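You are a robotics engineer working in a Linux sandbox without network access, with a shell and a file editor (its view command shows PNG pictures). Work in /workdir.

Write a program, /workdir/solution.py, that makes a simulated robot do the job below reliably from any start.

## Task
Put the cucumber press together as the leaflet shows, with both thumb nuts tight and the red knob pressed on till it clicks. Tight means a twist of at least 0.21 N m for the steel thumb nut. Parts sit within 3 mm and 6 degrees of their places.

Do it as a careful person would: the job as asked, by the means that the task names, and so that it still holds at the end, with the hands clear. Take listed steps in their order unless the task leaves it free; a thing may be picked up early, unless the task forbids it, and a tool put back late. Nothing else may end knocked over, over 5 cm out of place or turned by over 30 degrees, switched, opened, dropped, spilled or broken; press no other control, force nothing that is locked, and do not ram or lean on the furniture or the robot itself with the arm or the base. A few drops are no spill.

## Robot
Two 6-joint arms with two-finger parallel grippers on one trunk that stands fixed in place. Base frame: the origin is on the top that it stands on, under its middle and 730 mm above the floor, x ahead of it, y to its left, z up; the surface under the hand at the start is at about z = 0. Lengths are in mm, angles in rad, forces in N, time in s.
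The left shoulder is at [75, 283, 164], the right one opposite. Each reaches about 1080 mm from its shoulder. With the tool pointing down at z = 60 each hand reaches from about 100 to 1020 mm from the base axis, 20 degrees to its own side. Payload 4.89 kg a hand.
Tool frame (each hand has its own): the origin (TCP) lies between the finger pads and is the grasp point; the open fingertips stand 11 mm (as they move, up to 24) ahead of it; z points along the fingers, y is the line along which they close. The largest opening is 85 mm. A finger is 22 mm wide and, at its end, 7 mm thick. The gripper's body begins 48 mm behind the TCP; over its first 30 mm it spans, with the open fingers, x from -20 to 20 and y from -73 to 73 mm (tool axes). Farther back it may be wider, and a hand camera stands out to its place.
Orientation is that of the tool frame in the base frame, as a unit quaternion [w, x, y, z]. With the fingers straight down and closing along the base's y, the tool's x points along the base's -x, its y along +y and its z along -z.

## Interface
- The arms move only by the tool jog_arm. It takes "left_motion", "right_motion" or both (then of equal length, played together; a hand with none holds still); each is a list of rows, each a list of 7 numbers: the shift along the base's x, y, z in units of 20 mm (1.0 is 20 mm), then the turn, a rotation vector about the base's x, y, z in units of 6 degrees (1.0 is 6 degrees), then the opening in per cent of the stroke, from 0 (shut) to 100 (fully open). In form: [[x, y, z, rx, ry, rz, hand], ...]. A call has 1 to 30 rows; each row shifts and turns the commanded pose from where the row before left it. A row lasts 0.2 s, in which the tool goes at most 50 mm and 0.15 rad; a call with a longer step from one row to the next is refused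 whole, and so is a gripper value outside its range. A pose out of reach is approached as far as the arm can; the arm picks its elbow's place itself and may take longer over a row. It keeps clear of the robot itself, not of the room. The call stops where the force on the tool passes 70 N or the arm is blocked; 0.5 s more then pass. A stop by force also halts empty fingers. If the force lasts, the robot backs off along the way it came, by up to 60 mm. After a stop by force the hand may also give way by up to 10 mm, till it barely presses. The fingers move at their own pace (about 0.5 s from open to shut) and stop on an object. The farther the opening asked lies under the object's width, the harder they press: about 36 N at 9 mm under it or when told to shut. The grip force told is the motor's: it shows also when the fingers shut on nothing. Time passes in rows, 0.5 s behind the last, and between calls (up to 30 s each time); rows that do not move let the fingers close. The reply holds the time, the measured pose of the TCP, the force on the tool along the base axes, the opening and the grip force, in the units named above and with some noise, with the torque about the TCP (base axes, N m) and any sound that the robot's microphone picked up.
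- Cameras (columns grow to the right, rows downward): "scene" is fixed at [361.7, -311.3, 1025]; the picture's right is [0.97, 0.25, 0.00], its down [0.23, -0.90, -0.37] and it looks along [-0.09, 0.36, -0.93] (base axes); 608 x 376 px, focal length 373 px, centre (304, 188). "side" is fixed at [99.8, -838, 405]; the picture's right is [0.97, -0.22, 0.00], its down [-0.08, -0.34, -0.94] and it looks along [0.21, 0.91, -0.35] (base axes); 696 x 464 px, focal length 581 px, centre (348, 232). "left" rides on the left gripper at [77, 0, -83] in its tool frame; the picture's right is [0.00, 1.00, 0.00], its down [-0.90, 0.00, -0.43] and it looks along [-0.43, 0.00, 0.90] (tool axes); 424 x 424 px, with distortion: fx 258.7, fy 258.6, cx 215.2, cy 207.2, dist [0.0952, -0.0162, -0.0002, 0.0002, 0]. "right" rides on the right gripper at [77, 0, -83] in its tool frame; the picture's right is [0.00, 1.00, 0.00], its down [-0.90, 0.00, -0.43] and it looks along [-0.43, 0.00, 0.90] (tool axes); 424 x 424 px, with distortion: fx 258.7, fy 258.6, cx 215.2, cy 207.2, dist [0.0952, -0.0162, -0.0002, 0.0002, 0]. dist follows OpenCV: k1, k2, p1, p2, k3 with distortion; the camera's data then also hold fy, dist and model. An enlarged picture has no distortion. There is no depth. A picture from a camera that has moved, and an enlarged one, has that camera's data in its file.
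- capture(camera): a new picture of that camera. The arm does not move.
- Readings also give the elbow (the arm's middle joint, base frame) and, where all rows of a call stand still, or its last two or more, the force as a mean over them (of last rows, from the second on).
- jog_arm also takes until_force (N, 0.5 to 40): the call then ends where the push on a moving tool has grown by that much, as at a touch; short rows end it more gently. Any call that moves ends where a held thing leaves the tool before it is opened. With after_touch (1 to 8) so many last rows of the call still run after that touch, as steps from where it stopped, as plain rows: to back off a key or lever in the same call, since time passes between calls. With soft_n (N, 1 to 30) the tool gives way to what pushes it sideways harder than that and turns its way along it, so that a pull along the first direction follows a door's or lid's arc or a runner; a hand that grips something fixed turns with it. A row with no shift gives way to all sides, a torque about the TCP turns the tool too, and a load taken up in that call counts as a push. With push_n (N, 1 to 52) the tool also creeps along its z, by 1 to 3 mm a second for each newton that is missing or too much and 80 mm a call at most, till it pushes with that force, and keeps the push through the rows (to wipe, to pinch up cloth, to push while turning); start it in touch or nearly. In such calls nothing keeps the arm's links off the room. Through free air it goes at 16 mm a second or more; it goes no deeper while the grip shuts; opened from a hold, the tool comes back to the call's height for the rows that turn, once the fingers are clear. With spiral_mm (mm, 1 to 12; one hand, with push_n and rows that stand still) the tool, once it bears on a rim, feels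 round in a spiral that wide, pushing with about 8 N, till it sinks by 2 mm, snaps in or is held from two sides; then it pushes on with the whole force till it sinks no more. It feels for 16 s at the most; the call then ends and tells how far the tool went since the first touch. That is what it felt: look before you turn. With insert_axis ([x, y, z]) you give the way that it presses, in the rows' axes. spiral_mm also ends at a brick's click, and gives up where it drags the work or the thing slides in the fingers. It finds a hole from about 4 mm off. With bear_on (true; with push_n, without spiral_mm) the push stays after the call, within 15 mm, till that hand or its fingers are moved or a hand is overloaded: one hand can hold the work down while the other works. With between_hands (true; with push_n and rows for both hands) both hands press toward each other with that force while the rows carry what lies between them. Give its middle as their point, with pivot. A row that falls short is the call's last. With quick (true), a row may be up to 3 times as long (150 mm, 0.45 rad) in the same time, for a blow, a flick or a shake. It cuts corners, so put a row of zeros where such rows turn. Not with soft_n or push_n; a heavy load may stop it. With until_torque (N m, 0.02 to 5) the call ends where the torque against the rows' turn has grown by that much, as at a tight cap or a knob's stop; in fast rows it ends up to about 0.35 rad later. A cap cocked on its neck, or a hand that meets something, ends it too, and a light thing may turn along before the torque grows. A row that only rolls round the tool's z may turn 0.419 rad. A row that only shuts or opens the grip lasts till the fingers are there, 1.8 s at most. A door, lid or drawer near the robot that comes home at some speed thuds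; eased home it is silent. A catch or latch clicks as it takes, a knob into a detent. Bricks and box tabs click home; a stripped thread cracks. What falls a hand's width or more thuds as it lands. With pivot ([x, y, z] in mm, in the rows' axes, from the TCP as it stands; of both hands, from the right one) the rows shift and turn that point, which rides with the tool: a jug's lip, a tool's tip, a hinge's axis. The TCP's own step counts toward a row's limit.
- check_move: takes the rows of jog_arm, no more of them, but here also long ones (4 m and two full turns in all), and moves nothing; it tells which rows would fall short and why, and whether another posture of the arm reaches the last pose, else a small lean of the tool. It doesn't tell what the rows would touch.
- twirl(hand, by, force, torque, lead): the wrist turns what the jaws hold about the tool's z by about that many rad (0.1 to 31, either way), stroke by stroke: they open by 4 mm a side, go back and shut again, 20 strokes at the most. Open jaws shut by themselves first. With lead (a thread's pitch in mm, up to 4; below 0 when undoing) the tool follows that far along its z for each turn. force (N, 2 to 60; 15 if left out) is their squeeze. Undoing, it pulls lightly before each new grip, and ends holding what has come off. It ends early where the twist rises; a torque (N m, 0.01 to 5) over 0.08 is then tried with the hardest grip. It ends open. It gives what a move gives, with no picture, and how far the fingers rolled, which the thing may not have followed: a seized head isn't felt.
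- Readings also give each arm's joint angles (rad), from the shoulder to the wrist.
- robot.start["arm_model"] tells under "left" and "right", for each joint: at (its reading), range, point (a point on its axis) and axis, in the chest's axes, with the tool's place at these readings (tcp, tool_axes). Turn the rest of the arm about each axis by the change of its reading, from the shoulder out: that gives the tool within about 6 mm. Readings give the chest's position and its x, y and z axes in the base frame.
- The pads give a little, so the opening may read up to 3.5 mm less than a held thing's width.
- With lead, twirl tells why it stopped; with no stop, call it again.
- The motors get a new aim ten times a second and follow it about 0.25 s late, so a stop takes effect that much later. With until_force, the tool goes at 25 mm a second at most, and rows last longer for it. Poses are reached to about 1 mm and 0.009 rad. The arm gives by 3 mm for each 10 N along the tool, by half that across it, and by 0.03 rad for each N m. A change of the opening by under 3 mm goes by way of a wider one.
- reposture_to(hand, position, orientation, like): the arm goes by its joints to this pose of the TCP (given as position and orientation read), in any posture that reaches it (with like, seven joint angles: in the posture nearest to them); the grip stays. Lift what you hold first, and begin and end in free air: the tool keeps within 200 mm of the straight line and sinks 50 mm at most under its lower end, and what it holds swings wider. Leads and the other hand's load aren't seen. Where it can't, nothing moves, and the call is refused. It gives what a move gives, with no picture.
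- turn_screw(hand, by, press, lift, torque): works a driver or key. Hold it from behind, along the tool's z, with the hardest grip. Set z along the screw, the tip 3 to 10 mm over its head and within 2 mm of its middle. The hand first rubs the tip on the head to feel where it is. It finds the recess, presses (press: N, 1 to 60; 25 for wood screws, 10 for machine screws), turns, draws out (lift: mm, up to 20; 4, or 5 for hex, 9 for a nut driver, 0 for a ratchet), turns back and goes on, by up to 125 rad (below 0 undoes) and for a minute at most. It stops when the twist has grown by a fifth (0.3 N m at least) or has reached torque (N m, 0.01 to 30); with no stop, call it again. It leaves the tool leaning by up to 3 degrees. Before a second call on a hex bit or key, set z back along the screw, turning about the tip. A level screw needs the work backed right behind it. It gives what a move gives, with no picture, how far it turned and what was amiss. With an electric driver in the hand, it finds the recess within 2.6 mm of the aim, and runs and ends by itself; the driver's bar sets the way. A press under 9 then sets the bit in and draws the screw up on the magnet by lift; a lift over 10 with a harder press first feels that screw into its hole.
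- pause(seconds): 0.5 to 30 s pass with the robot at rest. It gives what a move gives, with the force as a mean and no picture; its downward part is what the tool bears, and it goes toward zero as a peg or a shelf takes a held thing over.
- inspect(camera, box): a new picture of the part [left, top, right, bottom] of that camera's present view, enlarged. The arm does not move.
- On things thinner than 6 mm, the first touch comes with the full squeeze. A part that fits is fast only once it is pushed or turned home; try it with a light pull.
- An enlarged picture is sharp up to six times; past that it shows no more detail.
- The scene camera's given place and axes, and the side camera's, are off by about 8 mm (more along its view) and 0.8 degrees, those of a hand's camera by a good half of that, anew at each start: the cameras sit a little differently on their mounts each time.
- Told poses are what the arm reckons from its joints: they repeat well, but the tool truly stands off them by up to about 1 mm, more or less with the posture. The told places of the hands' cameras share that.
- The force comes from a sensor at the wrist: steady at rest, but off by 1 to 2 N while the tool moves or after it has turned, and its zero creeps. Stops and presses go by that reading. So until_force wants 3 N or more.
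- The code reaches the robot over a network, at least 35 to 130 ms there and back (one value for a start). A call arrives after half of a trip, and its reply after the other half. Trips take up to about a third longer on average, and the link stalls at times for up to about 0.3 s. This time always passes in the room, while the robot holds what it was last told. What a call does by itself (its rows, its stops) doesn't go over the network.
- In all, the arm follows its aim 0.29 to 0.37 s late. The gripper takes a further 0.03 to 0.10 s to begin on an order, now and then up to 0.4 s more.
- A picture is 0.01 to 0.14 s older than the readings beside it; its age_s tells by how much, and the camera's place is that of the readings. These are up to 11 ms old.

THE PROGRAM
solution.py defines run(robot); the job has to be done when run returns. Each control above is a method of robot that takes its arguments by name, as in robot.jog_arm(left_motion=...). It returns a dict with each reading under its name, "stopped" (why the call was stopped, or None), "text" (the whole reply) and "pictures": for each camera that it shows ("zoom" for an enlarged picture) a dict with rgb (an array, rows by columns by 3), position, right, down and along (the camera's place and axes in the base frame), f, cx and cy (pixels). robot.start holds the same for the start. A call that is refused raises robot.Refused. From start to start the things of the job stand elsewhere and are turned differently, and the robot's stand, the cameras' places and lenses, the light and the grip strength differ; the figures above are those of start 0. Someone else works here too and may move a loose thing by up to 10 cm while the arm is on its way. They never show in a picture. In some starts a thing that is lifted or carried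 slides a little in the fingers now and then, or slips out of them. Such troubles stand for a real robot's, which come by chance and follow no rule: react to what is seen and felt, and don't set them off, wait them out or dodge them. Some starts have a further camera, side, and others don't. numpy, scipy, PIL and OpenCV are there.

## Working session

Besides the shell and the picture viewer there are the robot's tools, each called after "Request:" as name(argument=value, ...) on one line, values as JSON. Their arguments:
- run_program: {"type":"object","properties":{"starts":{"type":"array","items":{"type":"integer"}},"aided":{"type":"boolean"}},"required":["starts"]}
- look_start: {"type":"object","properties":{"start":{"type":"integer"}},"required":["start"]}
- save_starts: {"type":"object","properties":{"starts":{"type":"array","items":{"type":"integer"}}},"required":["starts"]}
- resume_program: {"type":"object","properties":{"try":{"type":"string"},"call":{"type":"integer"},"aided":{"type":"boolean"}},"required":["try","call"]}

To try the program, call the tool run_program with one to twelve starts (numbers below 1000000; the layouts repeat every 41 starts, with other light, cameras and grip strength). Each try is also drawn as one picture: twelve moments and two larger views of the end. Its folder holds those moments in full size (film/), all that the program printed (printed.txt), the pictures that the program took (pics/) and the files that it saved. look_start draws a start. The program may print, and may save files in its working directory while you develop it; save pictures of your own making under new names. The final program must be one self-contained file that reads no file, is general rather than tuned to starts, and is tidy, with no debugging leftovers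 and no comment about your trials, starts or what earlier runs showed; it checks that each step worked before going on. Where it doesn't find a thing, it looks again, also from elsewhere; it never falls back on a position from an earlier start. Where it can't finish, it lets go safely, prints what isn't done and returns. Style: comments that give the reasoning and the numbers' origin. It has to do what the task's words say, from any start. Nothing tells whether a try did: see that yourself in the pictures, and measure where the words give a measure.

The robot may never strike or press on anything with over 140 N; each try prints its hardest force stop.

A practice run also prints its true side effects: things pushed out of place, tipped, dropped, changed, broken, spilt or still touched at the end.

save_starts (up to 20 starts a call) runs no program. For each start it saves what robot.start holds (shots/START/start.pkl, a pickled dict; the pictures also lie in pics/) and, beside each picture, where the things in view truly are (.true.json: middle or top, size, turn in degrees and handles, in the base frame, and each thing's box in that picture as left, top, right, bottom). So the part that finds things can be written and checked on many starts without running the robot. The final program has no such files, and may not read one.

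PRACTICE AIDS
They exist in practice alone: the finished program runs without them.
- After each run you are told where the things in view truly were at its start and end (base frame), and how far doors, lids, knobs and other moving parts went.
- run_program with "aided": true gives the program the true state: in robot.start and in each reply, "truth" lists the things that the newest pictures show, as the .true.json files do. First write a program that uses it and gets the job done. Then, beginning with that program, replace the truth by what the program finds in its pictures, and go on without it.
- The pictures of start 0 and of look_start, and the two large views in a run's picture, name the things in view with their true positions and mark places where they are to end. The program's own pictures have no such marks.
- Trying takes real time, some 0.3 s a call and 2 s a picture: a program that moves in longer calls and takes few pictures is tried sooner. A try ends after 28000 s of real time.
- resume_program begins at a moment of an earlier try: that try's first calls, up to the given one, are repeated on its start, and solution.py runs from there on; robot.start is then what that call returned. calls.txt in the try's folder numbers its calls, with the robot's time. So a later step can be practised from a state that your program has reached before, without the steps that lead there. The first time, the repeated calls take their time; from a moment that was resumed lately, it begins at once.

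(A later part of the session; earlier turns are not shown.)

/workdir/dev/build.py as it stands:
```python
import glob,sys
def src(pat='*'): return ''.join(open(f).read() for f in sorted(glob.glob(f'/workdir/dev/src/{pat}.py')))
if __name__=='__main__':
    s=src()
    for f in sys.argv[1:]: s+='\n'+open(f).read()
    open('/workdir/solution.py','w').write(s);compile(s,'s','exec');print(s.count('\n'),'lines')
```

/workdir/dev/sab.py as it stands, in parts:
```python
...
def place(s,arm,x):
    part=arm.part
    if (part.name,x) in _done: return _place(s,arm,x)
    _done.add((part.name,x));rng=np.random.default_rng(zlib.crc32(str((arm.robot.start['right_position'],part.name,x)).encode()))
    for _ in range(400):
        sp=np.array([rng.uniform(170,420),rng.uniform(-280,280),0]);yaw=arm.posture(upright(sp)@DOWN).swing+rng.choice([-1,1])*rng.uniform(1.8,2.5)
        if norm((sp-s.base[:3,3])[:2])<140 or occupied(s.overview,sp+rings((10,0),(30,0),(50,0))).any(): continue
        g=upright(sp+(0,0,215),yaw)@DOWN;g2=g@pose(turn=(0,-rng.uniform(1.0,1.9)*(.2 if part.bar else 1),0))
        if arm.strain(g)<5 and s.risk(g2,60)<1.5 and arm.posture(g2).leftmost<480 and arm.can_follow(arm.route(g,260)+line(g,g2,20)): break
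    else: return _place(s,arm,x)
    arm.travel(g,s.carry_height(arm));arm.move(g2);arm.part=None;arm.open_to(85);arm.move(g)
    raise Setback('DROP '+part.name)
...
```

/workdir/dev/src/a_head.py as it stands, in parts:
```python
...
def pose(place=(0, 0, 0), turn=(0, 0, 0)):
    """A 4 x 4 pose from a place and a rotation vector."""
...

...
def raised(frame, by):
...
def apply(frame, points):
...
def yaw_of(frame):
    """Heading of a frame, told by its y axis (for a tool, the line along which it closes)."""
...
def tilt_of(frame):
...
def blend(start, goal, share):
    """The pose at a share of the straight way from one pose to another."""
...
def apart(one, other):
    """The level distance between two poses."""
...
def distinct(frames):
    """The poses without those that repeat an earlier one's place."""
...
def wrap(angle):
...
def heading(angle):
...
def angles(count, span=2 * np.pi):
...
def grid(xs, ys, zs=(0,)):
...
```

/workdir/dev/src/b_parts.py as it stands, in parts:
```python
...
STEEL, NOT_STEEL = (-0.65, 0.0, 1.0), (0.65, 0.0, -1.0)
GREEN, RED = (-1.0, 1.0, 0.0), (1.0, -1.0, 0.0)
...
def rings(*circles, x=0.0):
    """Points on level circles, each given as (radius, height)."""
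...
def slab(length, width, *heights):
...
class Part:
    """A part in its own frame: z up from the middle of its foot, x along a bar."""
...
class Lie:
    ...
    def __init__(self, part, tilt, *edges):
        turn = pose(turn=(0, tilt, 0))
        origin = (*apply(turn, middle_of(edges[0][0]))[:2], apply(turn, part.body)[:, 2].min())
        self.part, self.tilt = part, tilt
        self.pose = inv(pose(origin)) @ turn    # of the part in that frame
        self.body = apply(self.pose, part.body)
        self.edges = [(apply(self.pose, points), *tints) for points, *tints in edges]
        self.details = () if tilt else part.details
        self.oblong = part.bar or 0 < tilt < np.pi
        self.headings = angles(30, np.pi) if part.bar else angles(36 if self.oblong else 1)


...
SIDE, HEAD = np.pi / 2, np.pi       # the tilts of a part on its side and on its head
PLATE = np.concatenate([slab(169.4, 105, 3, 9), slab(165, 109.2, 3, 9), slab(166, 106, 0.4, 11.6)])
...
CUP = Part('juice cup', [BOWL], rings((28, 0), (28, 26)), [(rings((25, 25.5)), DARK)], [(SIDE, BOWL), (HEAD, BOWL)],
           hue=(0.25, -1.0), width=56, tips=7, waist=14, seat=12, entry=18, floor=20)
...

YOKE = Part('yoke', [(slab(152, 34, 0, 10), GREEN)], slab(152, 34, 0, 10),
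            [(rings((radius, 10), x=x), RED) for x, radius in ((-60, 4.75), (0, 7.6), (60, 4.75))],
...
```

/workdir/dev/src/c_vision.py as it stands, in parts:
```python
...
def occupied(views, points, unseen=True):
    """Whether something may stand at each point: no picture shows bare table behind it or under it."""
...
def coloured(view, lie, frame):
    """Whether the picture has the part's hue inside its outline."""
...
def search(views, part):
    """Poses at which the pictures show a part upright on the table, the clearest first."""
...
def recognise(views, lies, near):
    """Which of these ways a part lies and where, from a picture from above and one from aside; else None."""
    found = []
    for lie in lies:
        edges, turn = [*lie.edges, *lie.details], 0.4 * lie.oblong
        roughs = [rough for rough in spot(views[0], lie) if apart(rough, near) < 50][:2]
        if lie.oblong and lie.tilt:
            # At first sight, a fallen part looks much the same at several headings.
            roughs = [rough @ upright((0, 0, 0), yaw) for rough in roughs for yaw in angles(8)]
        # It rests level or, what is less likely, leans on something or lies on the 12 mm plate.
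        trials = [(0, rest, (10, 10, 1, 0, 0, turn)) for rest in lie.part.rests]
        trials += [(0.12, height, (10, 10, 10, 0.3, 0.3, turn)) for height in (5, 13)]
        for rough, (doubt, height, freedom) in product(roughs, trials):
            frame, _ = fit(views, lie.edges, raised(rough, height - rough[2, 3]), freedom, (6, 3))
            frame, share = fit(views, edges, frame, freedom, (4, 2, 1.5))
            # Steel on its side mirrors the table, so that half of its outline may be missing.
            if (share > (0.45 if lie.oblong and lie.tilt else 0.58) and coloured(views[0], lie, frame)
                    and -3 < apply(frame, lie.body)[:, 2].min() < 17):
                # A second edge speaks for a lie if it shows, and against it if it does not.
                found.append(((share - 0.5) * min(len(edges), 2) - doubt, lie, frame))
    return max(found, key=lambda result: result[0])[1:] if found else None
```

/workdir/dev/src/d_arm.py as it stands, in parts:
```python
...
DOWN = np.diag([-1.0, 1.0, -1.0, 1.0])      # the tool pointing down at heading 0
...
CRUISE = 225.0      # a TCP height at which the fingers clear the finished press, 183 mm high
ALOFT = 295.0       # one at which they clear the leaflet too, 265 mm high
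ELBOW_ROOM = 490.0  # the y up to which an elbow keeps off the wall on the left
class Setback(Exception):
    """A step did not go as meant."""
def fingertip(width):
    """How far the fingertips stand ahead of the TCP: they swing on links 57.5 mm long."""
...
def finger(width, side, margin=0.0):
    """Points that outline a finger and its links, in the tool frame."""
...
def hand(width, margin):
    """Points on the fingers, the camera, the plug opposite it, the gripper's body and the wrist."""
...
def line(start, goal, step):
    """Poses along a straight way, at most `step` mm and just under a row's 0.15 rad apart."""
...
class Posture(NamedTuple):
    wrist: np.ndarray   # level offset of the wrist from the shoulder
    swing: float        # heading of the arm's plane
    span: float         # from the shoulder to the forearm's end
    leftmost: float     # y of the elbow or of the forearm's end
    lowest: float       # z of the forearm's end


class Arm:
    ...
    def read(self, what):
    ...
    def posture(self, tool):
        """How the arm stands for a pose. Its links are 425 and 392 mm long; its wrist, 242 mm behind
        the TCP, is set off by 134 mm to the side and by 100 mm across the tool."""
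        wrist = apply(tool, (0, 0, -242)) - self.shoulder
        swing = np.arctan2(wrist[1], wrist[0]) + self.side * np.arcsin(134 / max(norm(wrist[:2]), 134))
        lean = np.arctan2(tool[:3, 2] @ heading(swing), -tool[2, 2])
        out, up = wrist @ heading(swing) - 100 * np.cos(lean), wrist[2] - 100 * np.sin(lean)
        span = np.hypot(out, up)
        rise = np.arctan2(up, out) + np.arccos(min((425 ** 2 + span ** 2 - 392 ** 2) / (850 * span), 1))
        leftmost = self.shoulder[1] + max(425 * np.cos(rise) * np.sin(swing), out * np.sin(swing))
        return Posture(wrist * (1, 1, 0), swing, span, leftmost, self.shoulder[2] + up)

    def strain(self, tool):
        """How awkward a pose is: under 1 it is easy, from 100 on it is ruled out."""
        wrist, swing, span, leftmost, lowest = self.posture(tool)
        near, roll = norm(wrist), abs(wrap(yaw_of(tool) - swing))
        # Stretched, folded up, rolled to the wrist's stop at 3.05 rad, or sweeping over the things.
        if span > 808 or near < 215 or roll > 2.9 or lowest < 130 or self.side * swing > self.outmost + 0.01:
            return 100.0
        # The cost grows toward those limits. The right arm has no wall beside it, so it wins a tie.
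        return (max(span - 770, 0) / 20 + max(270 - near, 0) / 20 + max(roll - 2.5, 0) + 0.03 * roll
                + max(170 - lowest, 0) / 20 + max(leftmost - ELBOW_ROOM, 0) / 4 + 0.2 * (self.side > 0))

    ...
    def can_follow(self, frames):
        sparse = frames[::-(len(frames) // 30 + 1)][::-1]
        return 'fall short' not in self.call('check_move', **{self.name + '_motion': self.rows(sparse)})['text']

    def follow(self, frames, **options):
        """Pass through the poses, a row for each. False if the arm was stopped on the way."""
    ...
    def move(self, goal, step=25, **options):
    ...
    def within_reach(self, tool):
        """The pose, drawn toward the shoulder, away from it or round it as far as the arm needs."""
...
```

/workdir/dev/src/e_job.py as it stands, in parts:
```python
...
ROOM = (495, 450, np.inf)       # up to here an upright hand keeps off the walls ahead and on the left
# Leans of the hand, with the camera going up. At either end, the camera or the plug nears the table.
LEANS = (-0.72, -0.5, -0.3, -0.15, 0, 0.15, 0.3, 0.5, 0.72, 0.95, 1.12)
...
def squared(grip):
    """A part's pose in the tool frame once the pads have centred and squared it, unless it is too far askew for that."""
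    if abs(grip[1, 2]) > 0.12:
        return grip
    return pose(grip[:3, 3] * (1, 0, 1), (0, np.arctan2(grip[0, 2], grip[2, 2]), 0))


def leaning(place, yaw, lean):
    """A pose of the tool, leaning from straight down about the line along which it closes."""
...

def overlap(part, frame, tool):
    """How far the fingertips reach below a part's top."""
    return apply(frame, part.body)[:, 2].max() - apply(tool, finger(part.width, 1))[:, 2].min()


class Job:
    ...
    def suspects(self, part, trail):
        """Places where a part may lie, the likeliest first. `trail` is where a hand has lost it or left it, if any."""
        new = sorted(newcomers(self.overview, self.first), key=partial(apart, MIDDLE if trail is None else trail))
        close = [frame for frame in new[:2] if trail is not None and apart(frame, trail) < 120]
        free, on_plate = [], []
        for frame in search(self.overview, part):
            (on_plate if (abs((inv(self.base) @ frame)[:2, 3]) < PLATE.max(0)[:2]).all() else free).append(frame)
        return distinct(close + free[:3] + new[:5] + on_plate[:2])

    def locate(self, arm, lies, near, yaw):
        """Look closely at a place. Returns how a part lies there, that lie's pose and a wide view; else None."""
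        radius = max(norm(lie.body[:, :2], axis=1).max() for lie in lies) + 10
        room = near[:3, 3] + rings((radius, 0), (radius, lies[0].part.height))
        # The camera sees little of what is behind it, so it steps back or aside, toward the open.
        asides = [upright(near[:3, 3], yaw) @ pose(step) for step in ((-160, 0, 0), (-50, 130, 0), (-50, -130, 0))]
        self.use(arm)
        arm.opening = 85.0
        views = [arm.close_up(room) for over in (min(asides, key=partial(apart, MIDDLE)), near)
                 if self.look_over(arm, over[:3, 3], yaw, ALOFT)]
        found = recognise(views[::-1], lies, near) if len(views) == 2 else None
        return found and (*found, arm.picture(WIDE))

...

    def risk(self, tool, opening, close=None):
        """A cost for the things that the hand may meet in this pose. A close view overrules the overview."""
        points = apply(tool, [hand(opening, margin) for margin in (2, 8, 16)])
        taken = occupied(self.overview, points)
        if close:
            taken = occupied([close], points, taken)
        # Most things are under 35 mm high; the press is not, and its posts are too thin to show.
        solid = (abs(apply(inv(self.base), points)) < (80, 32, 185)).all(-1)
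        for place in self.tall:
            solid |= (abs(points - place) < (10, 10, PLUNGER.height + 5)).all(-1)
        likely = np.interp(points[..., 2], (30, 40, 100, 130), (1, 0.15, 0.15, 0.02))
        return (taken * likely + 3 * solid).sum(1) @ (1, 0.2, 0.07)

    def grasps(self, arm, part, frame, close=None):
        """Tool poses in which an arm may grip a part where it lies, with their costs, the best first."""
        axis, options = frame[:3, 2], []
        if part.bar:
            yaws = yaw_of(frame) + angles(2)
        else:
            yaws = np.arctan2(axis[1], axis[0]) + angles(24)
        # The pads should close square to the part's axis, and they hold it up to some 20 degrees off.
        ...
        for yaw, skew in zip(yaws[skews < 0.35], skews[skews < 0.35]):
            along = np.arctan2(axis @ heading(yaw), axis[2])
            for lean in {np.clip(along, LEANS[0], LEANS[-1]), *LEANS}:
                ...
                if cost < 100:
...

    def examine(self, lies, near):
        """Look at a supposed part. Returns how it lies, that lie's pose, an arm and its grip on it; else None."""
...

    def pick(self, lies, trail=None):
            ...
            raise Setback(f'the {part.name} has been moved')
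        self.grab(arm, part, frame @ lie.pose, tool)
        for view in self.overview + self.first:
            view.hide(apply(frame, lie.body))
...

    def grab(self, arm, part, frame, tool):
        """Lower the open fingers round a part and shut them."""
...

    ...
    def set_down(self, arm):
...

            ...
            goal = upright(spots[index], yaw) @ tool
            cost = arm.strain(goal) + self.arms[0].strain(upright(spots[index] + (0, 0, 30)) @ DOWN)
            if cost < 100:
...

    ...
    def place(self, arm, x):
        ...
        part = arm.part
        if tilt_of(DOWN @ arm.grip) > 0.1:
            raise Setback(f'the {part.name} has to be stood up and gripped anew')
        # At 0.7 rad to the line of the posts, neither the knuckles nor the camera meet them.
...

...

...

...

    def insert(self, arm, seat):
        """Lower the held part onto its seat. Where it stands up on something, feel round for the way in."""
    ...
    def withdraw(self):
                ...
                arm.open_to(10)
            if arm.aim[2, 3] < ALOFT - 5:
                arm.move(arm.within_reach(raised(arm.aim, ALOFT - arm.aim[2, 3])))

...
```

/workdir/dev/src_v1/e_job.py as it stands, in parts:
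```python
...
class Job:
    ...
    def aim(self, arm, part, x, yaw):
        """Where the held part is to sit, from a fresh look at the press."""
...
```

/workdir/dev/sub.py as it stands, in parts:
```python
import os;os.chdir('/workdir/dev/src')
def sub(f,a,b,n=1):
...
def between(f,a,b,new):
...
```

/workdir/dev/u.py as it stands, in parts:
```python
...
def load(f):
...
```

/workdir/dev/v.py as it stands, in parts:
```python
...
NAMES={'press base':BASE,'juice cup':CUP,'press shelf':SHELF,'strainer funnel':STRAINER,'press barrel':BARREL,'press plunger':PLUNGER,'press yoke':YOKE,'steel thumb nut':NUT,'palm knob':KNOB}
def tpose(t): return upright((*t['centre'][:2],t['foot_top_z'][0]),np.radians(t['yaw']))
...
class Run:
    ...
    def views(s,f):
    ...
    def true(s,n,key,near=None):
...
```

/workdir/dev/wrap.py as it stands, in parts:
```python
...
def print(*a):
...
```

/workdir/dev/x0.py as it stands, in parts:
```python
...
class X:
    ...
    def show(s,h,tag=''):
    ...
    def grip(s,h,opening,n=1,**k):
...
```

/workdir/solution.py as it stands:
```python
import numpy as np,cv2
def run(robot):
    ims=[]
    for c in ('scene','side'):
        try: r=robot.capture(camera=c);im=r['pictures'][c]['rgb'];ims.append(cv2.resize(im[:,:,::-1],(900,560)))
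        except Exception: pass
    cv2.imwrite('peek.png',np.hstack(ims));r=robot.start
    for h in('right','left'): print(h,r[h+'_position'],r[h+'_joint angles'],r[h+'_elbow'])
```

```bash
cd /workdir/dev; python3 - <<'E'
import sys;sys.path.insert(0,'/workdir/dev')
from sub import *
J='e_job.py';A='d_arm.py';B='b_parts.py';V='c_vision.py'
sub(A,"    lowest: float       # z of the forearm's end","    end: np.ndarray     # place of the forearm's end")
sub(A,"""        return Posture(wrist * (1, 1, 0), swing, span, leftmost, self.shoulder[2] + up)
""",'''        return Posture(wrist * (1, 1, 0), swing, span, leftmost, self.shoulder + out * heading(swing) + (0, 0, up))

    def links(self, tool):
        """Points on the axes from the forearm's end to the wrist. The housings reach 60 mm from them."""
        posture = self.posture(tool)
        corner = posture.end - 134 * self.side * heading(posture.swing + np.pi / 2)
        return np.concatenate([np.linspace(corner, end, 4) for end in (posture.end, apply(tool, (0, 0, -242)))])
''')
sub(A,"wrist, swing, span, leftmost, lowest = self.posture(tool)","wrist, swing, span, leftmost, (_, _, lowest) = self.posture(tool)")
sub(A,"        sparse = frames[::-(len(frames) // 30 + 1)][::-1]","        sparse = [frames[index] for index in np.unique(np.linspace(0, len(frames) - 1, 30, dtype=int))]")
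between(J,"    def risk(","    def examine",'''    def on_plate(self, points):
        return (abs(apply(inv(self.base), points)[..., :2]) < PLATE.max(0)[:2]).all(-1)

    def strain(self, arm, tool):
        """As the arm's own, but ruling out poses in which its wrist, which feels nothing, would meet something."""
        links = arm.links(tool)
        # The leaflet stands at the far side of the table and leans back; a wall runs along the left.
        met = (links[:, 0] > 372 + 0.6 * links[:, 2]) | (links[:, 1] > ELBOW_ROOM + 20)
        met |= (abs(apply(inv(self.base), links)) < np.add(PRESS, 60)).all(-1)
        for place in self.tall:
            met |= (abs(links - place) < np.add(ROD, 60)).all(-1)
        return 100.0 if met.any() else arm.strain(tool)

    def risk(self, tool, opening, close=None):
        """A cost for the things that the hand may meet in this pose. A close view overrules the overview."""
        points = apply(tool, [hand(opening, margin) for margin in (2, 8, 16)])
        taken = occupied(self.overview, points)
        if close:
            taken = occupied([close], points, taken)
        # Most things are under 35 mm high. The press is known better, and its posts are too thin to show.
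        likely = np.interp(points[..., 2], (30, 40, 100, 130), (1, 0.15, 0.15, 0.02))
        taken = np.where(self.on_plate(points), points[..., 2] < CUP.seat, taken)
        solid = (abs(apply(inv(self.base), points)) < PRESS).all(-1)
        for place in self.tall:
            solid |= (abs(points - place) < ROD).all(-1)
        return (taken * likely + 3 * solid).sum(1) @ (1, 0.2, 0.07)

    def grasps(self, arm, part, frame, close=None):
        """Tool poses in which an arm may grip a part where it lies, with their costs, the best first."""
        options = []
        for cost, tool in grips(part, frame):
            cost += max(self.strain(arm, tool), arm.strain(raised(tool, 50)))
            cost += 15 * sum(apart(tool, other) < 15 and abs(tool[:3, 1] @ other[:3, 1]) > 0.98 for other in self.blocked)
            if cost < 100:
                cost += self.risk(tool, part.width + 16, close) + 0.1 * abs(wrap(yaw_of(tool) - yaw_of(arm.aim)))
                options.append((cost, tool))
        return sorted(options, key=lambda option: option[0])

''')
sub(J,"def overlap(part",'''def grips(part, frame):
    """Tool poses that grip a part in this pose, each with a cost for how far it is from the grip for assembly."""
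    axis = frame[:3, 2]
    yaws = yaw_of(frame) + angles(2) if part.bar else np.arctan2(axis[1], axis[0]) + angles(24)
    # A fallen part is taken in the middle of the pads, 10 mm from their tips.
    height, depth = (part.tips, 0) if tilt_of(frame) < 1 else (part.waist, 10)
    for yaw, x in product(yaws, (0, -30, 30, -55, 55) if part.bar else (0,)):
        # The pads should close square to the part's axis; they hold it up to some 20 degrees off that.
        skew = 0 if part.bar or norm(axis[:2]) < ASKEW else abs(axis @ heading(yaw + np.pi / 2))
        along = np.arctan2(axis @ heading(yaw), axis[2])
        for lean in {np.clip(along, LEANS[0], LEANS[-1]), *LEANS} if skew < 0.35 else ():
            tool = leaning(apply(frame, (x, 0, height)), yaw, lean) @ pose((0, 0, depth - fingertip(part.width)))
            tool = raised(tool, max(1.5 - apply(tool, finger(part.width, 1))[:, 2].min(), 0))
            # A grip that is not on the part's axis serves only to stand it somewhere else,
            # and no straighter than the hand can lean there.
            back = wrap(lean - along)
            left_over = abs(back - np.clip(back, LEANS[0], LEANS[-1]))
            yield 6 * (abs(back) > 0.01 or x != 0) + abs(x) / 20 + 5 * abs(lean) + 20 * left_over + 60 * skew, tool


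def overlap(part''')
sub(J,"if abs(grip[1, 2]) > 0.12:","if abs(grip[1, 2]) > ASKEW:")
sub(J,"        if tilt_of(DOWN @ arm.grip) > 0.1:\n            raise Setback(f'the {part.name} has to be stood up and gripped anew')","        if tilt_of(DOWN @ arm.grip) > ASKEW or abs(arm.grip[0, 3]) > 15:\n            raise Setback(f'the {part.name} has to be stood up and gripped anew')")
sub(J,"# Leans of the hand","""PRESS = (80, 32, 185)           # how far the posts and the parts on them reach from the middle of the base
ROD = (10, 10, 100)             # how far the plunger's rod reaches from the middle of its foot
ASKEW = 0.11                    # rad; a part tilted by less is set straight by the pads or by its seat
# Leans of the hand""")
between(J,"        free, on_plate = [], []","    def locate","""        seen = search(self.overview, part)
        loose = [frame for frame in seen if not self.on_plate(frame[:3, 3])]
        return distinct(close + loose[:3] + new[:5] + seen[:2])

""")
sub(J,"cost = arm.strain(goal) + self.arms[0]","cost = self.strain(arm, goal) + self.arms[0]")
sub(J,"""            if arm.aim[2, 3] < ALOFT - 5:
                arm.move(arm.within_reach(raised(arm.aim, ALOFT - arm.aim[2, 3])))""","""            # By way of the height at which it came, a hand leaves along the line on which it went down.
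            for height in (CRUISE, ALOFT):
                rise = line(arm.aim, arm.within_reach(raised(arm.aim, height - arm.aim[2, 3])), 25)
                if arm.aim[2, 3] < height - 5 and arm.can_follow(rise):
                    arm.follow(rise)""")
# yoke on edge
sub(B,"turn = pose(turn=(0, tilt, 0))","turn = pose(turn=(tilt, 0, 0) if part.bar else (0, tilt, 0))")
between(B,"YOKE = Part(","KNURL =","""BEAM = slab(152, 34, 0, 10), GREEN
BORES = [(rings((radius, 10), x=x), RED) for x, radius in ((-60, 4.75), (0, 7.6), (60, 4.75))]
YOKE = Part('yoke', [BEAM], BEAM[0], BORES, [(SIDE, BEAM)],
            hue=(-0.3, -0.2), bar=True, rests=(12, 0), width=34, tips=-3, seat=129, entry=168, floor=129)

""")
sub(J,"yaws = yaw_of(frame) + angles(2) if part.bar else np.arctan2(axis[1], axis[0]) + angles(24)","yaws = np.arctan2(frame[1, 0], frame[0, 0]) + angles(2) if part.bar else np.arctan2(axis[1], axis[0]) + angles(24)")
sub(J,"""        self.grab(arm, part, frame @ lie.pose, tool)
""","""        if part.bar and lie.tilt:
            self.topple(arm, apply(frame, lie.body))
            raise Setback(f'the {part.name} had to be laid flat first')
        self.grab(arm, part, frame @ lie.pose, tool)
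""")
sub(J,"    def grab(self",'''    def topple(self, arm, body):
        """Push over a bar that stands on its edge under the open fingers, toward the side with more room."""
        tool = raised(arm.aim, body[:, 2].max() - 8 - apply(arm.aim, finger(arm.opening, 1))[:, 2].min())
        # The finger starts 20 mm from the bar, which tips once its top has gone 10 mm.
        pushed = min((tool @ pose((0, y, 0)) for y in (-35, 35)), key=lambda end: self.risk(end, arm.opening))
        if arm.move(tool, 4, until_force=6):
            arm.move(pushed, 4, until_force=6)

    def grab(self''')
sub(J,"along = np.arctan2(axis @ heading(yaw), axis[2])","along = np.arctan2(axis @ heading(yaw), 1 if part.bar else axis[2])")
E
python3 - <<'E'
s=open('/workdir/dev/sab.py').read()
s=s.replace("arm.posture(g2).leftmost<480","arm.posture(g2).leftmost<480 and s.strain(arm,g2)<100 and s.strain(arm,blend(g,g2,.6))<100")
open('/workdir/dev/sab.py','w').write(s)
E
export OMP_NUM_THREADS=1; python3 r2.py 023 025 | cut -c1-150; cd ..; python3 - <<'E'
import json,glob,numpy as np
X=[]
for d in glob.glob('shots/*'):
    f=glob.glob(d+'/pics/*scene.true.json')[0];T=json.load(open(f));T=T if isinstance(T,list) else T.get('things',T)
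    for t in T:
        if 'leaflet' in t['name']: X.append((t['centre'][0]-min(t['size'][:2])/2,t['centre'],t['size'],t['yaw']))
print(sorted(X)[:3],sorted(X)[-1])
E
```

```text
023_start24 334 strainer: none; true strainer funnel tilt 15 z 25.0 (4.5s)
023_start25 316 yoke: none; true press yoke tilt 170 z 18.0 (2.2s)
023_start27 309 juice cup: none; true juice cup tilt 0 z 13.0 (1.3s)
023_start6 355 plunger: none; true press plunger tilt 104 z 16.0 (1.3s)
025_start24 678 yoke: none; true press yoke tilt 90 z 17.0 (0.9s)
025_start24 788 yoke: none; true press yoke tilt 90 z 17.0 (0.6s)
025_start24 882 yoke: none; true press yoke tilt 90 z 17.0 (0.6s)
025_start24 931 yoke: none; true press yoke tilt 90 z 17.0 (0.6s)
025_start24 1038 yoke: none; true press yoke tilt 90 z 17.0 (0.7s)
025_start24 1130 yoke: none; true press yoke tilt 90 z 17.0 (0.5s)
025_start24 1185 yoke: none; true press yoke tilt 90 z 17.0 (0.6s)
025_start24 1288 yoke: none; true press yoke tilt 90 z 17.0 (0.6s)
025_start24 1430 yoke: none; true press yoke tilt 90 z 17.0 (0.8s)
190 ok
[(403.5, [500.0, -128.0, 133.0], [420.0, 193.0, 265.0], -89.0), (439.5, [536.0, -65.0, 133.0], [420.0, 193.0, 265.0], -89.0), (447.5, [544.0, -19.0, 133.0], [420.0, 193.0, 265.0], -90.0)] (526.5, [623.0, -37.0, 133.0], [420.0, 193.0, 265.0], -90.0)
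```

```bash
cd /workdir/dev; export OMP_NUM_THREADS=1; python3 r2.py 025_start24 all | cut -c1-150; cd ..; grep -l '500.0' shots/*/pics/*scene.true.json | head; python3 dev/build.py dev/wrap.py dev/sab.py; sed -n 660,680p runs/025_start24/calls.txt | head -3
```

```text
025_start24 684 yoke: tilt 90 err [94.3 52.7  9.5]; true steel thumb nut tilt 0 z 8.0 (2.0s)
025_start24 745 yoke: tilt 90 err [-47.7   5.   -8. ]; true juice cup tilt 0 z 25.0 (1.5s)
025_start24 751 yoke: tilt 90 err [ 49.1   0.4 -81. ]; true press barrel tilt 0 z 98.0 (1.5s)
025_start24 788 yoke: tilt 90 err [ 2.2 12.3 -1. ]; true press yoke tilt 90 z 17.0 (1.6s)
025_start24 796 yoke: tilt 90 err [ -79.5 -109.9 -117. ]; true cucumber press leaflet tilt 0 z 133.0 (2.2s)
025_start24 847 yoke: tilt 90 err [ 49.    0.6 -80.9]; true press barrel tilt 0 z 98.0 (1.7s)
025_start24 855 yoke: tilt 90 err [ -5.9 -44.4  -0.1]; true press yoke tilt 90 z 17.0 (2.2s)
025_start24 888 yoke: tilt 90 err [94.5 53.5  8.5]; true steel thumb nut tilt 0 z 8.0 (2.6s)
025_start24 896 yoke: tilt 90 err [ 49.    0.1 -81. ]; true press barrel tilt 0 z 98.0 (2.3s)
025_start24 937 yoke: tilt 90 err [94.2 53.   9.3]; true steel thumb nut tilt 0 z 8.0 (3.1s)
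025_start24 1003 yoke: tilt 90 err [-47.8   4.2  -8. ]; true juice cup tilt 0 z 25.0 (1.9s)
025_start24 1095 yoke: tilt 90 err [ 49.    0.3 -80.9]; true press barrel tilt 0 z 98.0 (3.0s)
025_start24 1103 yoke: tilt 90 err [ -6.  -44.1  -0.2]; true press yoke tilt 90 z 17.0 (2.9s)
025_start24 1142 yoke: tilt 90 err [94.7 53.3  8. ]; true steel thumb nut tilt 0 z 8.0 (2.1s)
025_start24 1150 yoke: tilt 90 err [ 49.    0.3 -81. ]; true press barrel tilt 0 z 98.0 (1.8s)
025_start24 1191 yoke: tilt 90 err [94.5 53.1  8.8]; true steel thumb nut tilt 0 z 8.0 (2.2s)
025_start24 1251 yoke: tilt 90 err [-47.8   3.7  -8. ]; true juice cup tilt 0 z 25.0 (2.8s)
025_start24 1257 yoke: tilt 90 err [ 48.8   0.5 -80.9]; true press barrel tilt 0 z 98.0 (3.0s)
025_start24 1395 yoke: tilt 90 err [ 49.2   0.5 -80.9]; true press barrel tilt 0 z 98.0 (2.6s)
025_start24 1403 yoke: tilt 90 err [ -6.2 -44.5  -0.8]; true press yoke tilt 90 z 17.0 (1.9s)
025_start24 1436 yoke: tilt 90 err [94.6 53.5  8.5]; true steel thumb nut tilt 0 z 8.0 (2.2s)
025_start24 1450 yoke: tilt 90 err [ 48.9   0.2 -80.9]; true press barrel tilt 0 z 98.0 (2.4s)
47 ok
shots/18/pics/000_scene.true.json
shots/2/pics/000_scene.true.json
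shots/43/pics/000_scene.true.json
1466 lines
660 981.1 s check_move
661 984.2 s jog_arm
662 984.3 s inspect
```

```bash
cd /workdir/dev; python3 - <<'E'
import sys;sys.path.insert(0,'/workdir/dev')
from sub import *
V='c_vision.py';B='b_parts.py'
between(V,"            # Steel on its side mirrors","                # A second edge","""            if share > lie.proof and coloured(views[0], lie, frame) and -3 < apply(frame, lie.body)[:, 2].min() < 17:
""")
sub(B,"        self.headings =","""        # The share of its outline that has to show. Steel on its side mirrors the table, so half may be missing.
        self.proof = 0.58 if tilt in (0, np.pi) else 0.45 if STEEL in edges[0][1:] else 0.75
        self.headings =""")
E
export OMP_NUM_THREADS=1; python3 r2.py 023 025 all | cut -c1-150; cd ..; python3 dev/build.py dev/wrap.py dev/sab.py
```

```text
023_start24 334 strainer: none; true strainer funnel tilt 15 z 25.0 (4.7s)
023_start25 316 yoke: none; true press yoke tilt 170 z 18.0 (2.3s)
023_start27 309 juice cup: none; true juice cup tilt 0 z 13.0 (1.3s)
023_start6 355 plunger: none; true press plunger tilt 104 z 16.0 (1.5s)
025_start24 788 yoke: tilt 90 err [ 2.2 12.3 -1. ]; true press yoke tilt 90 z 17.0 (1.7s)
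198 ok
1466 lines
```

```bash
cd /workdir/dev; python3 - <<'E'
import sys;sys.path.insert(0,'/workdir/dev')
from sub import *
J='e_job.py'
between(J,"        # The leaflet stands at the far","        met |= (abs(apply(inv(self.base), links))","""        # The leaflet leans back by 0.6 mm for each in height, and no table shows behind its foot.
        feet = links * (1, 1, 0) + np.outer(70 - 0.6 * links[:, 2], (1, 0, 0))
        met = (feet[:, 0] > 390) & occupied(self.overview, feet[:, None] + grid(range(0, 100, 10), (0,))).all(1)
        met |= (links > np.add(ROOM, 75)).any(1)
""")
E
cat > r3.py <<'E'
from v import *
exec(src('[de]_*'))
import json
class Rb: pass
for k in range(41):
    Rb.start=pickle.load(open('/workdir/shots/%d/start.pkl'%k,'rb'));T={}
    for f in glob.glob('/workdir/shots/%d/pics/*.true.json'%k):
        L=json.load(open(f));L=L if isinstance(L,list) else L['things']
        for t in L: T[t['name'],tuple(t['centre'])]=t
    J=Job(Rb);T=list(T.values());J.base=tpose([t for t in T if t['name']=='press base'][0]);o=[]
    lf=[t for t in T if 'leaflet' in t['name']][0]
    for t in T:
        P=NAMES.get(t['name'])
        if P and P is not BASE:
            G=[g for c,g in grips(P,tpose(t)) if c<.1];a=min(J.arms,key=lambda a:min(a.strain(g) for g in G));g=min(G,key=a.strain);l=a.links(g)
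            if l[:,0].max()>540 or l[:,1].max()>480: o.append('%s %s %s maxx %.0f maxy %.0f'%(P.name,a.name,t['centre'][:2],l[:,0].max(),l[:,1].max()))
    if o: print(k,lf['centre'][:2],o)
E
python3 r3.py
```

```text
8 [598.0, -16.0] ['strainer left [388.0, 462.0] maxx 388 maxy 525']
12 [572.0, 143.0] ['shelf left [318.0, 437.0] maxx 318 maxy 489', 'yoke left [324.0, 520.0] maxx 324 maxy 532']
22 [544.0, 24.0] ['juice cup left [343.0, 422.0] maxx 343 maxy 492']
35 [622.0, 36.0] ['knob right [555.0, -301.0] maxx 555 maxy -298']
```

```bash
cd /workdir/dev; python3 - <<'E'
import sys;sys.path.insert(0,'/workdir/dev')
from sub import *
J='e_job.py'
sub(J,"        met |= (links > np.add(ROOM, 75)).any(1)\n","        met |= (links > np.maximum(ROOM, tool[:3, 3]) + 40).any(1)\n")
E
cd ..; python3 dev/build.py dev/wrap.py dev/sab.py
```

```text
1468 lines
```

Request:
run_program(starts=[24,31,34,36], aided=true)

```text
start 24: the program ran to its end; ended at 1863 s after 1355 calls; force stops 0; side effects: cp barrel was dropped, not set down; cp plunger was dropped, not set down; cp shelf was dropped, not set down; cp yoke was dropped, not set down; cp nut1 was dropped, not set down; cp nut0 was dropped, not set down; picture: runs/027_start24/film.png
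truly, at the start (base frame, mm): press base middle [294.0, -121.0, 76.0], turned -98.0 degrees; juice cup middle [172.0, -63.0, 13.0], turned 68.0 degrees; press shelf middle [299.0, 177.0, 15.0], turned 4.0 degrees; strainer funnel middle [236.0, 49.0, 16.0], turned 62.0 degrees; press barrel middle [219.0, -278.0, 30.0], turned -59.0 degrees; press plunger middle [471.0, -320.0, 47.0], turned -38.0 degrees; press yoke middle [293.0, 260.0, 17.0], turned 4.0 degrees; steel thumb nut middle [399.0, -348.0, 8.0], turned 52.0 degrees; steel thumb nut middle [395.0, -188.0, 8.0], turned -112.0 degrees; palm knob middle [409.0, -56.0, 13.0], turned -75.0 degrees; cucumber press leaflet middle [569.0, -25.0, 133.0], turned -85.0 degrees; cell cap middle [465.0, -565.0, 13.0], turned -90.0 degrees; strainer rest middle [365.0, 70.0, 9.0], turned -90.0 degrees; cell cap middle [390.0, -565.0, 13.0], turned -90.0 degrees; bar rest middle [296.0, 215.0, 6.0], turned 4.0 degrees
truly, at the end (base frame, mm): press base middle [294.0, -122.0, 76.0], turned -100.0 degrees; juice cup middle [294.0, -122.0, 25.0], turned -97.0 degrees; press shelf middle [294.0, -122.0, 55.0], turned -100.0 degrees; strainer funnel middle [295.0, -122.0, 58.0], turned 76.0 degrees; press barrel middle [294.0, -122.0, 98.0], turned 64.0 degrees; press plunger middle [294.0, -122.0, 121.0], turned -179.0 degrees; press yoke middle [294.0, -122.0, 134.0], turned -100.0 degrees; steel thumb nut middle [304.0, -63.0, 147.0], turned 154.0 degrees; steel thumb nut middle [284.0, -181.0, 147.0], turned 21.0 degrees; palm knob middle [295.0, -122.0, 171.0], turned 144.0 degrees; strainer rest middle [365.0, 70.0, 9.0], turned -90.0 degrees; cucumber press leaflet middle [569.0, -25.0, 133.0], turned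 -85.0 degrees; bar rest middle [296.0, 215.0, 6.0], turned 4.0 degrees
[111] DROP cup. [202] DROP shelf. [329] DROP barrel. [398] barrel UP. [492] DROP plunger. [535] plunger UP. [578] plunger has been moved. [669] DROP yoke. [762] DROP nut. [805] nut UP. [980] DROP nut. [1023] nut UP. [1073] nut UP. [1144] nut does not sit right. [1278] DROP knob. END

start 31: the program ran to its end; ended at 1511 s after 1069 calls; force stops 0; side effects: cp strainer on the floor; cp shelf was dropped, not set down; picture: runs/027_start31/film.png
truly, at the start (base frame, mm): press base middle [345.0, -18.0, 76.0], turned 174.0 degrees; juice cup middle [161.0, -94.0, 13.0], turned 144.0 degrees; press shelf middle [400.0, 245.0, 15.0], turned 31.0 degrees; strainer funnel middle [281.0, -150.0, 16.0], turned -139.0 degrees; press barrel middle [440.0, -141.0, 30.0], turned 76.0 degrees; press plunger middle [355.0, -272.0, 47.0], turned 118.0 degrees; press yoke middle [358.0, 316.0, 17.0], turned 31.0 degrees; steel thumb nut middle [175.0, -190.0, 8.0], turned -148.0 degrees; steel thumb nut middle [113.0, -251.0, 8.0], turned -172.0 degrees; palm knob middle [374.0, -346.0, 13.0], turned -7.0 degrees; cucumber press leaflet middle [604.0, 55.0, 133.0], turned -88.0 degrees; bar rest middle [381.0, 278.0, 6.0], turned 31.0 degrees; strainer rest middle [365.0, 120.0, 9.0], turned -90.0 degrees
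truly, at the end (base frame, mm): press base middle [345.0, -18.0, 76.0], turned 174.0 degrees; juice cup middle [346.0, -18.0, 25.0], turned 29.0 degrees; press shelf middle [346.0, -17.0, 55.0], turned 174.0 degrees; strainer funnel middle [-922.0, 77.0, -714.0], turned -9.0 degrees; press barrel middle [440.0, -141.0, 30.0], turned 76.0 degrees; press plunger middle [355.0, -272.0, 47.0], turned 118.0 degrees; press yoke middle [358.0, 316.0, 17.0], turned 31.0 degrees; steel thumb nut middle [175.0, -190.0, 8.0], turned -148.0 degrees; steel thumb nut middle [113.0, -251.0, 8.0], turned -172.0 degrees; palm knob middle [374.0, -346.0, 13.0], turned -7.0 degrees; cucumber press leaflet middle [604.0, 55.0, 133.0], turned -88.0 degrees; cell cap middle [465.0, -515.0, 13.0], turned -90.0 degrees; strainer rest middle [368.0, 125.0, 9.0], turned -92.0 degrees
[101] DROP cup. [164] cup UP. [261] DROP shelf. [312] shelf slipped. [364] shelf slipped. [409] shelf UP. [461] shelf slipped. [495] fingers met something beside shelf. [537] shelf UP. [636] DROP strainer. [691] strainer UP. [744] strainer slipped. [790] strainer LOST. [848] strainer LOST. [883] strainer LOST. [922] strainer LOST. [995] strainer LOST. [1030] strainer LOST. [1069] strainer LOST. [1069] Not done: strainer, barrel, plunger, yoke, nut, nut, knob END

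start 34: the program ran to its end; ended at 2105 s after 1549 calls; force stops 0; side effects: cp shelf was dropped, not set down; cp barrel was dropped, not set down; cp yoke was dropped, not set down; cp nut0 was dropped, not set down; cp nut1 was dropped, not set down; picture: runs/027_start34/film.png
truly, at the start (base frame, mm): press base middle [280.0, -111.0, 76.0], turned -87.0 degrees; juice cup middle [106.0, 67.0, 13.0], turned 176.0 degrees; press shelf middle [347.0, 151.0, 15.0], turned -1.0 degrees; strainer funnel middle [404.0, -120.0, 16.0], turned 107.0 degrees; press barrel middle [257.0, -418.0, 30.0], turned 104.0 degrees; press plunger middle [158.0, -21.0, 47.0], turned -179.0 degrees; press yoke middle [349.0, 234.0, 17.0], turned -1.0 degrees; steel thumb nut middle [375.0, -190.0, 8.0], turned 167.0 degrees; steel thumb nut middle [449.0, -244.0, 8.0], turned -86.0 degrees; palm knob middle [225.0, -257.0, 13.0], turned 116.0 degrees; cucumber press leaflet middle [581.0, -148.0, 133.0], turned -90.0 degrees; cell cap middle [465.0, -565.0, 13.0], turned -90.0 degrees; strainer rest middle [365.0, 70.0, 9.0], turned -90.0 degrees; cell cap middle [390.0, -565.0, 13.0], turned -90.0 degrees; bar rest middle [348.0, 189.0, 6.0], turned -1.0 degrees; round cell middle [320.0, -565.0, 25.0], turned -90.0 degrees
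truly, at the end (base frame, mm): press base middle [279.0, -112.0, 76.0], turned -88.0 degrees; juice cup middle [278.0, -111.0, 25.0], turned -90.0 degrees; press shelf middle [280.0, -111.0, 55.0], turned 92.0 degrees; strainer funnel middle [280.0, -110.0, 58.0], turned -52.0 degrees; press barrel middle [280.0, -110.0, 98.0], turned -92.0 degrees; press plunger middle [279.0, -110.0, 121.0], turned 138.0 degrees; press yoke middle [279.0, -111.0, 134.0], turned -88.0 degrees; steel thumb nut middle [281.0, -171.0, 147.0], turned -103.0 degrees; steel thumb nut middle [277.0, -52.0, 147.0], turned 166.0 degrees; palm knob middle [279.0, -110.0, 170.0], turned 135.0 degrees; strainer rest middle [366.0, 87.0, 9.0], turned -105.0 degrees; cucumber press leaflet middle [581.0, -148.0, 133.0], turned -90.0 degrees; bar rest middle [349.0, 188.0, 6.0], turned -1.0 degrees
[98] DROP cup. [185] DROP shelf. [307] strainer LOST. [363] DROP strainer. [406] strainer UP. [501] DROP barrel. [553] barrel UP. [649] plunger slipped. [686] plunger has been moved. [728] plunger slipped. [822] yoke slipped. [859] yoke had to be laid flat first. [896] fingers met something beside yoke. [938] yoke UP. [1037] DROP nut. [1080] nut UP. [1256] DROP nut. [1424] DROP knob. [1468] knob UP. END

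start 36: the program ran to its end; ended at 2490 s after 1842 calls; force stops 0; side effects: cp shelf was dropped, not set down; cp nut1 was dropped, not set down; cp barrel was dropped, not set down; cp yoke was dropped, not set down; cp plunger was dropped, not set down; cp nut0 was dropped, not set down; picture: runs/027_start36/film.png
truly, at the start (base frame, mm): press base middle [152.0, -50.0, 76.0], turned -81.0 degrees; juice cup middle [182.0, 137.0, 13.0], turned 118.0 degrees; press shelf middle [363.0, 277.0, 15.0], turned 31.0 degrees; strainer funnel middle [415.0, 74.0, 16.0], turned -158.0 degrees; press barrel middle [280.0, -126.0, 30.0], turned 120.0 degrees; press plunger middle [454.0, -30.0, 47.0], turned -77.0 degrees; press yoke middle [320.0, 348.0, 17.0], turned 31.0 degrees; steel thumb nut middle [312.0, 19.0, 8.0], turned 43.0 degrees; steel thumb nut middle [164.0, -263.0, 8.0], turned -65.0 degrees; palm knob middle [426.0, -145.0, 13.0], turned 113.0 degrees; cucumber press leaflet middle [623.0, -37.0, 133.0], turned -90.0 degrees; strainer rest middle [365.0, 170.0, 9.0], turned -90.0 degrees; cell cap middle [465.0, -465.0, 13.0], turned -90.0 degrees; bar rest middle [344.0, 310.0, 6.0], turned 31.0 degrees; cell cap middle [390.0, -465.0, 13.0], turned -90.0 degrees; round cell middle [320.0, -465.0, 25.0], turned -90.0 degrees
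truly, at the end (base frame, mm): press base middle [152.0, -50.0, 76.0], turned -82.0 degrees; juice cup middle [153.0, -50.0, 25.0], turned 159.0 degrees; press shelf middle [153.0, -50.0, 55.0], turned 98.0 degrees; strainer funnel middle [154.0, -49.0, 58.0], turned -24.0 degrees; press barrel middle [154.0, -49.0, 98.0], turned -27.0 degrees; press plunger middle [153.0, -49.0, 121.0], turned -178.0 degrees; press yoke middle [153.0, -50.0, 134.0], turned -82.0 degrees; steel thumb nut middle [144.0, 9.0, 147.0], turned -66.0 degrees; steel thumb nut middle [161.0, -110.0, 147.0], turned -129.0 degrees; palm knob middle [520.0, -11.0, 20.0], turned 97.0 degrees; strainer rest middle [365.0, 170.0, 9.0], turned -90.0 degrees; cucumber press leaflet middle [623.0, -37.0, 133.0], turned -90.0 degrees; bar rest middle [344.0, 320.0, 6.0], turned 29.0 degrees
[102] DROP cup. [153] cup UP. [250] DROP shelf. [296] shelf slipped. [385] DROP strainer. [472] DROP barrel. [514] barrel slipped. [557] barrel UP. [560] barrel slipped. [601] barrel UP. [696] DROP plunger. [781] DROP yoke. [905] DROP nut. [1117] DROP nut. [1159] nut UP. [1207] nut UP. [1419] DROP knob. [1462] knob UP. [1512] knob UP. [1561] knob UP. [1612] knob UP. [1655] knob has been moved. [1698] knob UP. [1741] knob has been moved. [1784] knob UP. [1836] knob UP. [1839] knob slipped. [1842] Not done: knob END
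```

```bash
cd /workdir; dev/L 027_start34 262 307 170 | grep -E "RECOG|SEARCH|NEW|PRINT"; echo; dev/L 027_start24 1105 1175 190 | grep -E "RECOG|FIT|insert|PRINT|let_go" | head -24; echo;  dev/L 027_start36 1419 1700 170 | grep -E "RECOG|GRASP|PRINT|move<set_down|FIT grab|FIT pick"
```

```text
 RECOG strainer [268,265] [369. 70.] NONE TRUE strainer rest [362.0,87.0,9.0] tilt 0
 RECOG strainer [292,274] [ 16. -307.] NONE TRUE palm knob [225.0,-257.0,13.0] tilt 0
 RECOG strainer [301,298] [ 390. -550.] NONE TRUE cell cap [390.0,-565.0,13.0] tilt 0
 RECOG strainer [307,304] [ 465. -550.] NONE TRUE cell cap [465.0,-565.0,13.0] tilt 0
PRINT Setback: the strainer was not found within reach.

 FIT seated NUT [1104,1107] q0.47 [302.5 -63.8 138.8] d [-0.1 -0.3 -8.2] [ 0.3 -0.1 0. ] ERR [-38.5 -66.8 138.8] tilt 0/0.3
 RECOG thumb nut [1113,1110] [341. 4.] tilt 0 q0.98 [340.5 2.8 6.4] TRUE steel thumb nut [341.0,3.0,8.0] tilt 0
 FIT pick NUT [1118] q1.00 [340.7 3.2 -1.6] d [0.2 0.3 0. ] [0. 0. 0.] ERR [-0.3 0.2 -1.6] tilt 0/0.0
 FIT grab NUT [1123] q1.00 [341.2 3. -1.3] d [-0. -0.2 0.4] [ 0. -0. -0.] ERR [ 0.2 0. -1.3] tilt 1/0.1
 FIT find_base BASE [1128] q0.82 [ 293.8 -116.4 0. ] d [ 6.5 -0.2 0. ] [0. 0. 0.] ERR [0.8 5.6 0.5] tilt 0/0.0
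 FIT sight STUDS [1129] q0.89 [ 292.8 -122.1 0. ] d [-5.8 0.2 0. ] [ 0. 0. -0.] ERR [-0.2 -0.1 0.5] tilt 0/0.0
 FIT gauge NUT [1132] q0.99 [302.4 -62.9 174.9] d [-0. 0.1 -0.1] [ 0. 0. -0.] ERR [ 0.4 0.1 -2.1] tilt 1/0.1
1133 1558s r move<insert<place<place n1 [302.4,-62.6,201.4] F [-0.5,0.4,0.0] M [-0.05,-0.07,-0.01] w 28.8 22.5 
1134 1560s r move<insert<place<place n7 [302.6,-62.6,182.0] F [-0.1,0.1,-0.5] M [-0.01,-0.02,0.01] w 28.8 21.5 
1135 1562s r move<insert<place<place n8 [303.0,-62.8,171.4] F [2.8,-1.0,0.0] M [-0.03,0.03,-0.01] w 28.8 21.3 
 FIT gauge NUT [1136] q0.98 [303. -63.1 144.8] d [-0. -0. -0.2] [-0. 0. -0.] ERR [ 1. -0.1 -1.2] tilt 0/0.2
1137 1563s r open_to<let_go<place<place n1 [302.1,-62.6,170.3] F [0.0,0.0,0.0] M [0.0,-0.01,-0.01] w 42.3 0.1 
1138 1564s r move<let_go<place<place n2 [302.0,-62.5,193.5] F [0.0,0.3,-0.2] M [-0.05,0.0,-0.02] w 42.3 0.1 
 FIT seated NUT [1141,1144] q0.55 [302.5 -61.7 144.3] d [-4.7 0.1 -2.7] [-0.1 -0.4 -0. ] ERR [ 0.4 1.2 -1.7] tilt 0/0.4
PRINT Setback: the thumb nut does not sit right.
 FIT find_base BASE [1161] q0.86 [ 292.9 -122.3 0. ] d [-6. -0. 0.] [0. 0. 0.] ERR [-0.1 -0.3 0.5] tilt 0/0.0
 FIT seated NUT [1164,1167] q0.94 [302.7 -63.5 146.1] d [-0.4 -0.4 -0.9] [ 0.1 -0.4 -0. ] ERR [ 0.7 -0.5 0.1] tilt 0/0.4
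 FIT tighten NUT [1174,1176] q0.94 [302.3 -63.3 145.3] d [-0.3 0.2 -0.8] [0. 0. 0.] ERR [ 0.3 -0.3 -0.7] tilt 0/0.0

PRINT Setback: DROP knob.
 RECOG knob [1451,1448] [209. 102.] tilt 180 q0.93 [209.3 103.7 12.5] TRUE palm knob [209.0,104.0,13.0] tilt 180
 FIT pick KNOB [1456] q0.94 [207.7 104.4 -0.5] d [-1.7 0.6 0. ] [0. 0. 0.] ERR [-1.3 0.4 -0.5] tilt 180/0.0
 GRASP knob right lean -0.72 roll 1.89
 FIT grab KNOB [1461] q0.96 [209.5 104. 26.7] d [ 0. 0. -1.2] [ 0. 0. -0.] ERR [ 0.4 -0. 0.7] tilt 179/179.8
PRINT Setback: the knob has to be stood up and gripped anew.
1467 1958s r move<set_down<withdraw<persist n26 [369.7,-73.2,27.2] F [0.7,0.6,1.6] M [0.06,0.02,-0.05] w 42.0 24.5 25 TOUCH
 RECOG knob [1501,1498] [ 370. -130.] tilt 180 q0.91 [ 369.9 -128.9 13.3] TRUE palm knob [369.0,-129.0,13.0] tilt 180
 FIT pick KNOB [1506] q0.97 [ 369.1 -127.4 0.3] d [-0.8 1.5 0. ] [0. 0. 0.] ERR [0.1 1.6 0.3] tilt 180/0.0
 GRASP knob right lean -0.72 roll 1.61
 FIT grab KNOB [1511] q0.92 [ 369.5 -128.9 26.9] d [ 0. -0. -0.6] [ 0. -0. -0.] ERR [-0.5 0.1 0.9] tilt 179/180.0
PRINT Setback: the knob has to be stood up and gripped anew.
1516 2027s r move<set_down<withdraw<persist n26 [369.7,-15.3,27.1] F [0.1,-0.2,0.4] M [-0.05,0.01,-0.01] w 41.6 24.7 26 TOUCH
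 RECOG knob [1550,1547] [372. -61.] tilt 180 q0.91 [369.9 -62.7 13.7] TRUE palm knob [369.0,-62.0,13.0] tilt 180
 FIT pick KNOB [1555] q0.98 [369.2 -62.2 0.7] d [-0.7 0.6 0. ] [0. 0. 0.] ERR [ 0.2 -0.2 0.7] tilt 180/0.0
 GRASP knob right lean -0.72 roll 1.40
 FIT grab KNOB [1560] q0.96 [370.3 -62.7 26.7] d [0. 0. 0.2] [0. 0. 0.] ERR [ 0.3 -0.7 0.7] tilt 179/180.0
PRINT Setback: the knob has to be stood up and gripped anew.
1566 2098s r move<set_down<withdraw<persist n26 [417.7,218.1,27.0] F [0.4,0.9,1.8] M [0.02,0.1,-0.1] w 41.6 24.2 26 TOUCH
 RECOG knob [1600,1597] [469. 186.] tilt 180 q0.95 [464.5 185.4 13.4] TRUE palm knob [464.0,186.0,13.0] tilt 180
 FIT pick KNOB [1606] q0.86 [465.1 184.1 0.4] d [ 0.6 -1.3 0. ] [0. 0. 0.] ERR [ 1.1 -1.9 0.4] tilt 180/0.0
 GRASP knob right lean -0.72 roll -2.05
 FIT grab KNOB [1611] q0.89 [464.8 185.6 26.5] d [-0. -0. -0.] [0. 0. 0.] ERR [ 0.7 -0.5 0.5] tilt 179/179.8
PRINT Setback: the knob has to be stood up and gripped anew.
1617 2174s r move<set_down<withdraw<persist n27 [324.6,-217.7,25.5] F [-0.8,0.6,1.5] M [-0.06,-0.13,-0.03] w 42.0 24.2 27 TOUCH
 RECOG knob [1650,1647] [ 279. -191.] tilt 180 q0.89 [ 282.6 -190.2 12.2] TRUE palm knob [282.0,-190.0,13.0] tilt 180
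 FIT pick KNOB [1655] q0.94 [ 280.9 -186.3 -0.8] d [-1.7 3.9 0. ] [0. 0. 0.] ERR [-1.1 3.7 -0.8] tilt 180/0.0
PRINT Setback: the knob has been moved.
 RECOG knob [1687,1684] [ 281. -191.] tilt 180 q0.89 [ 282.8 -190.3 13.5] TRUE palm knob [282.0,-190.0,13.0] tilt 180
 FIT pick KNOB [1692] q0.98 [ 281.7 -189.1 0.5] d [-1.1 1.2 0. ] [0. 0. 0.] ERR [-0.3 0.9 0.5] tilt 180/0.0
 GRASP knob right lean -0.72 roll 2.09
 FIT grab KNOB [1697] q0.71 [ 283.2 -190.3 26.9] d [ 0. 0. -0.3] [ 0. -0. -0.] ERR [ 0.2 -0.3 0.9] tilt 180/180.0
PRINT Setback: the knob has to be stood up and gripped anew.
```

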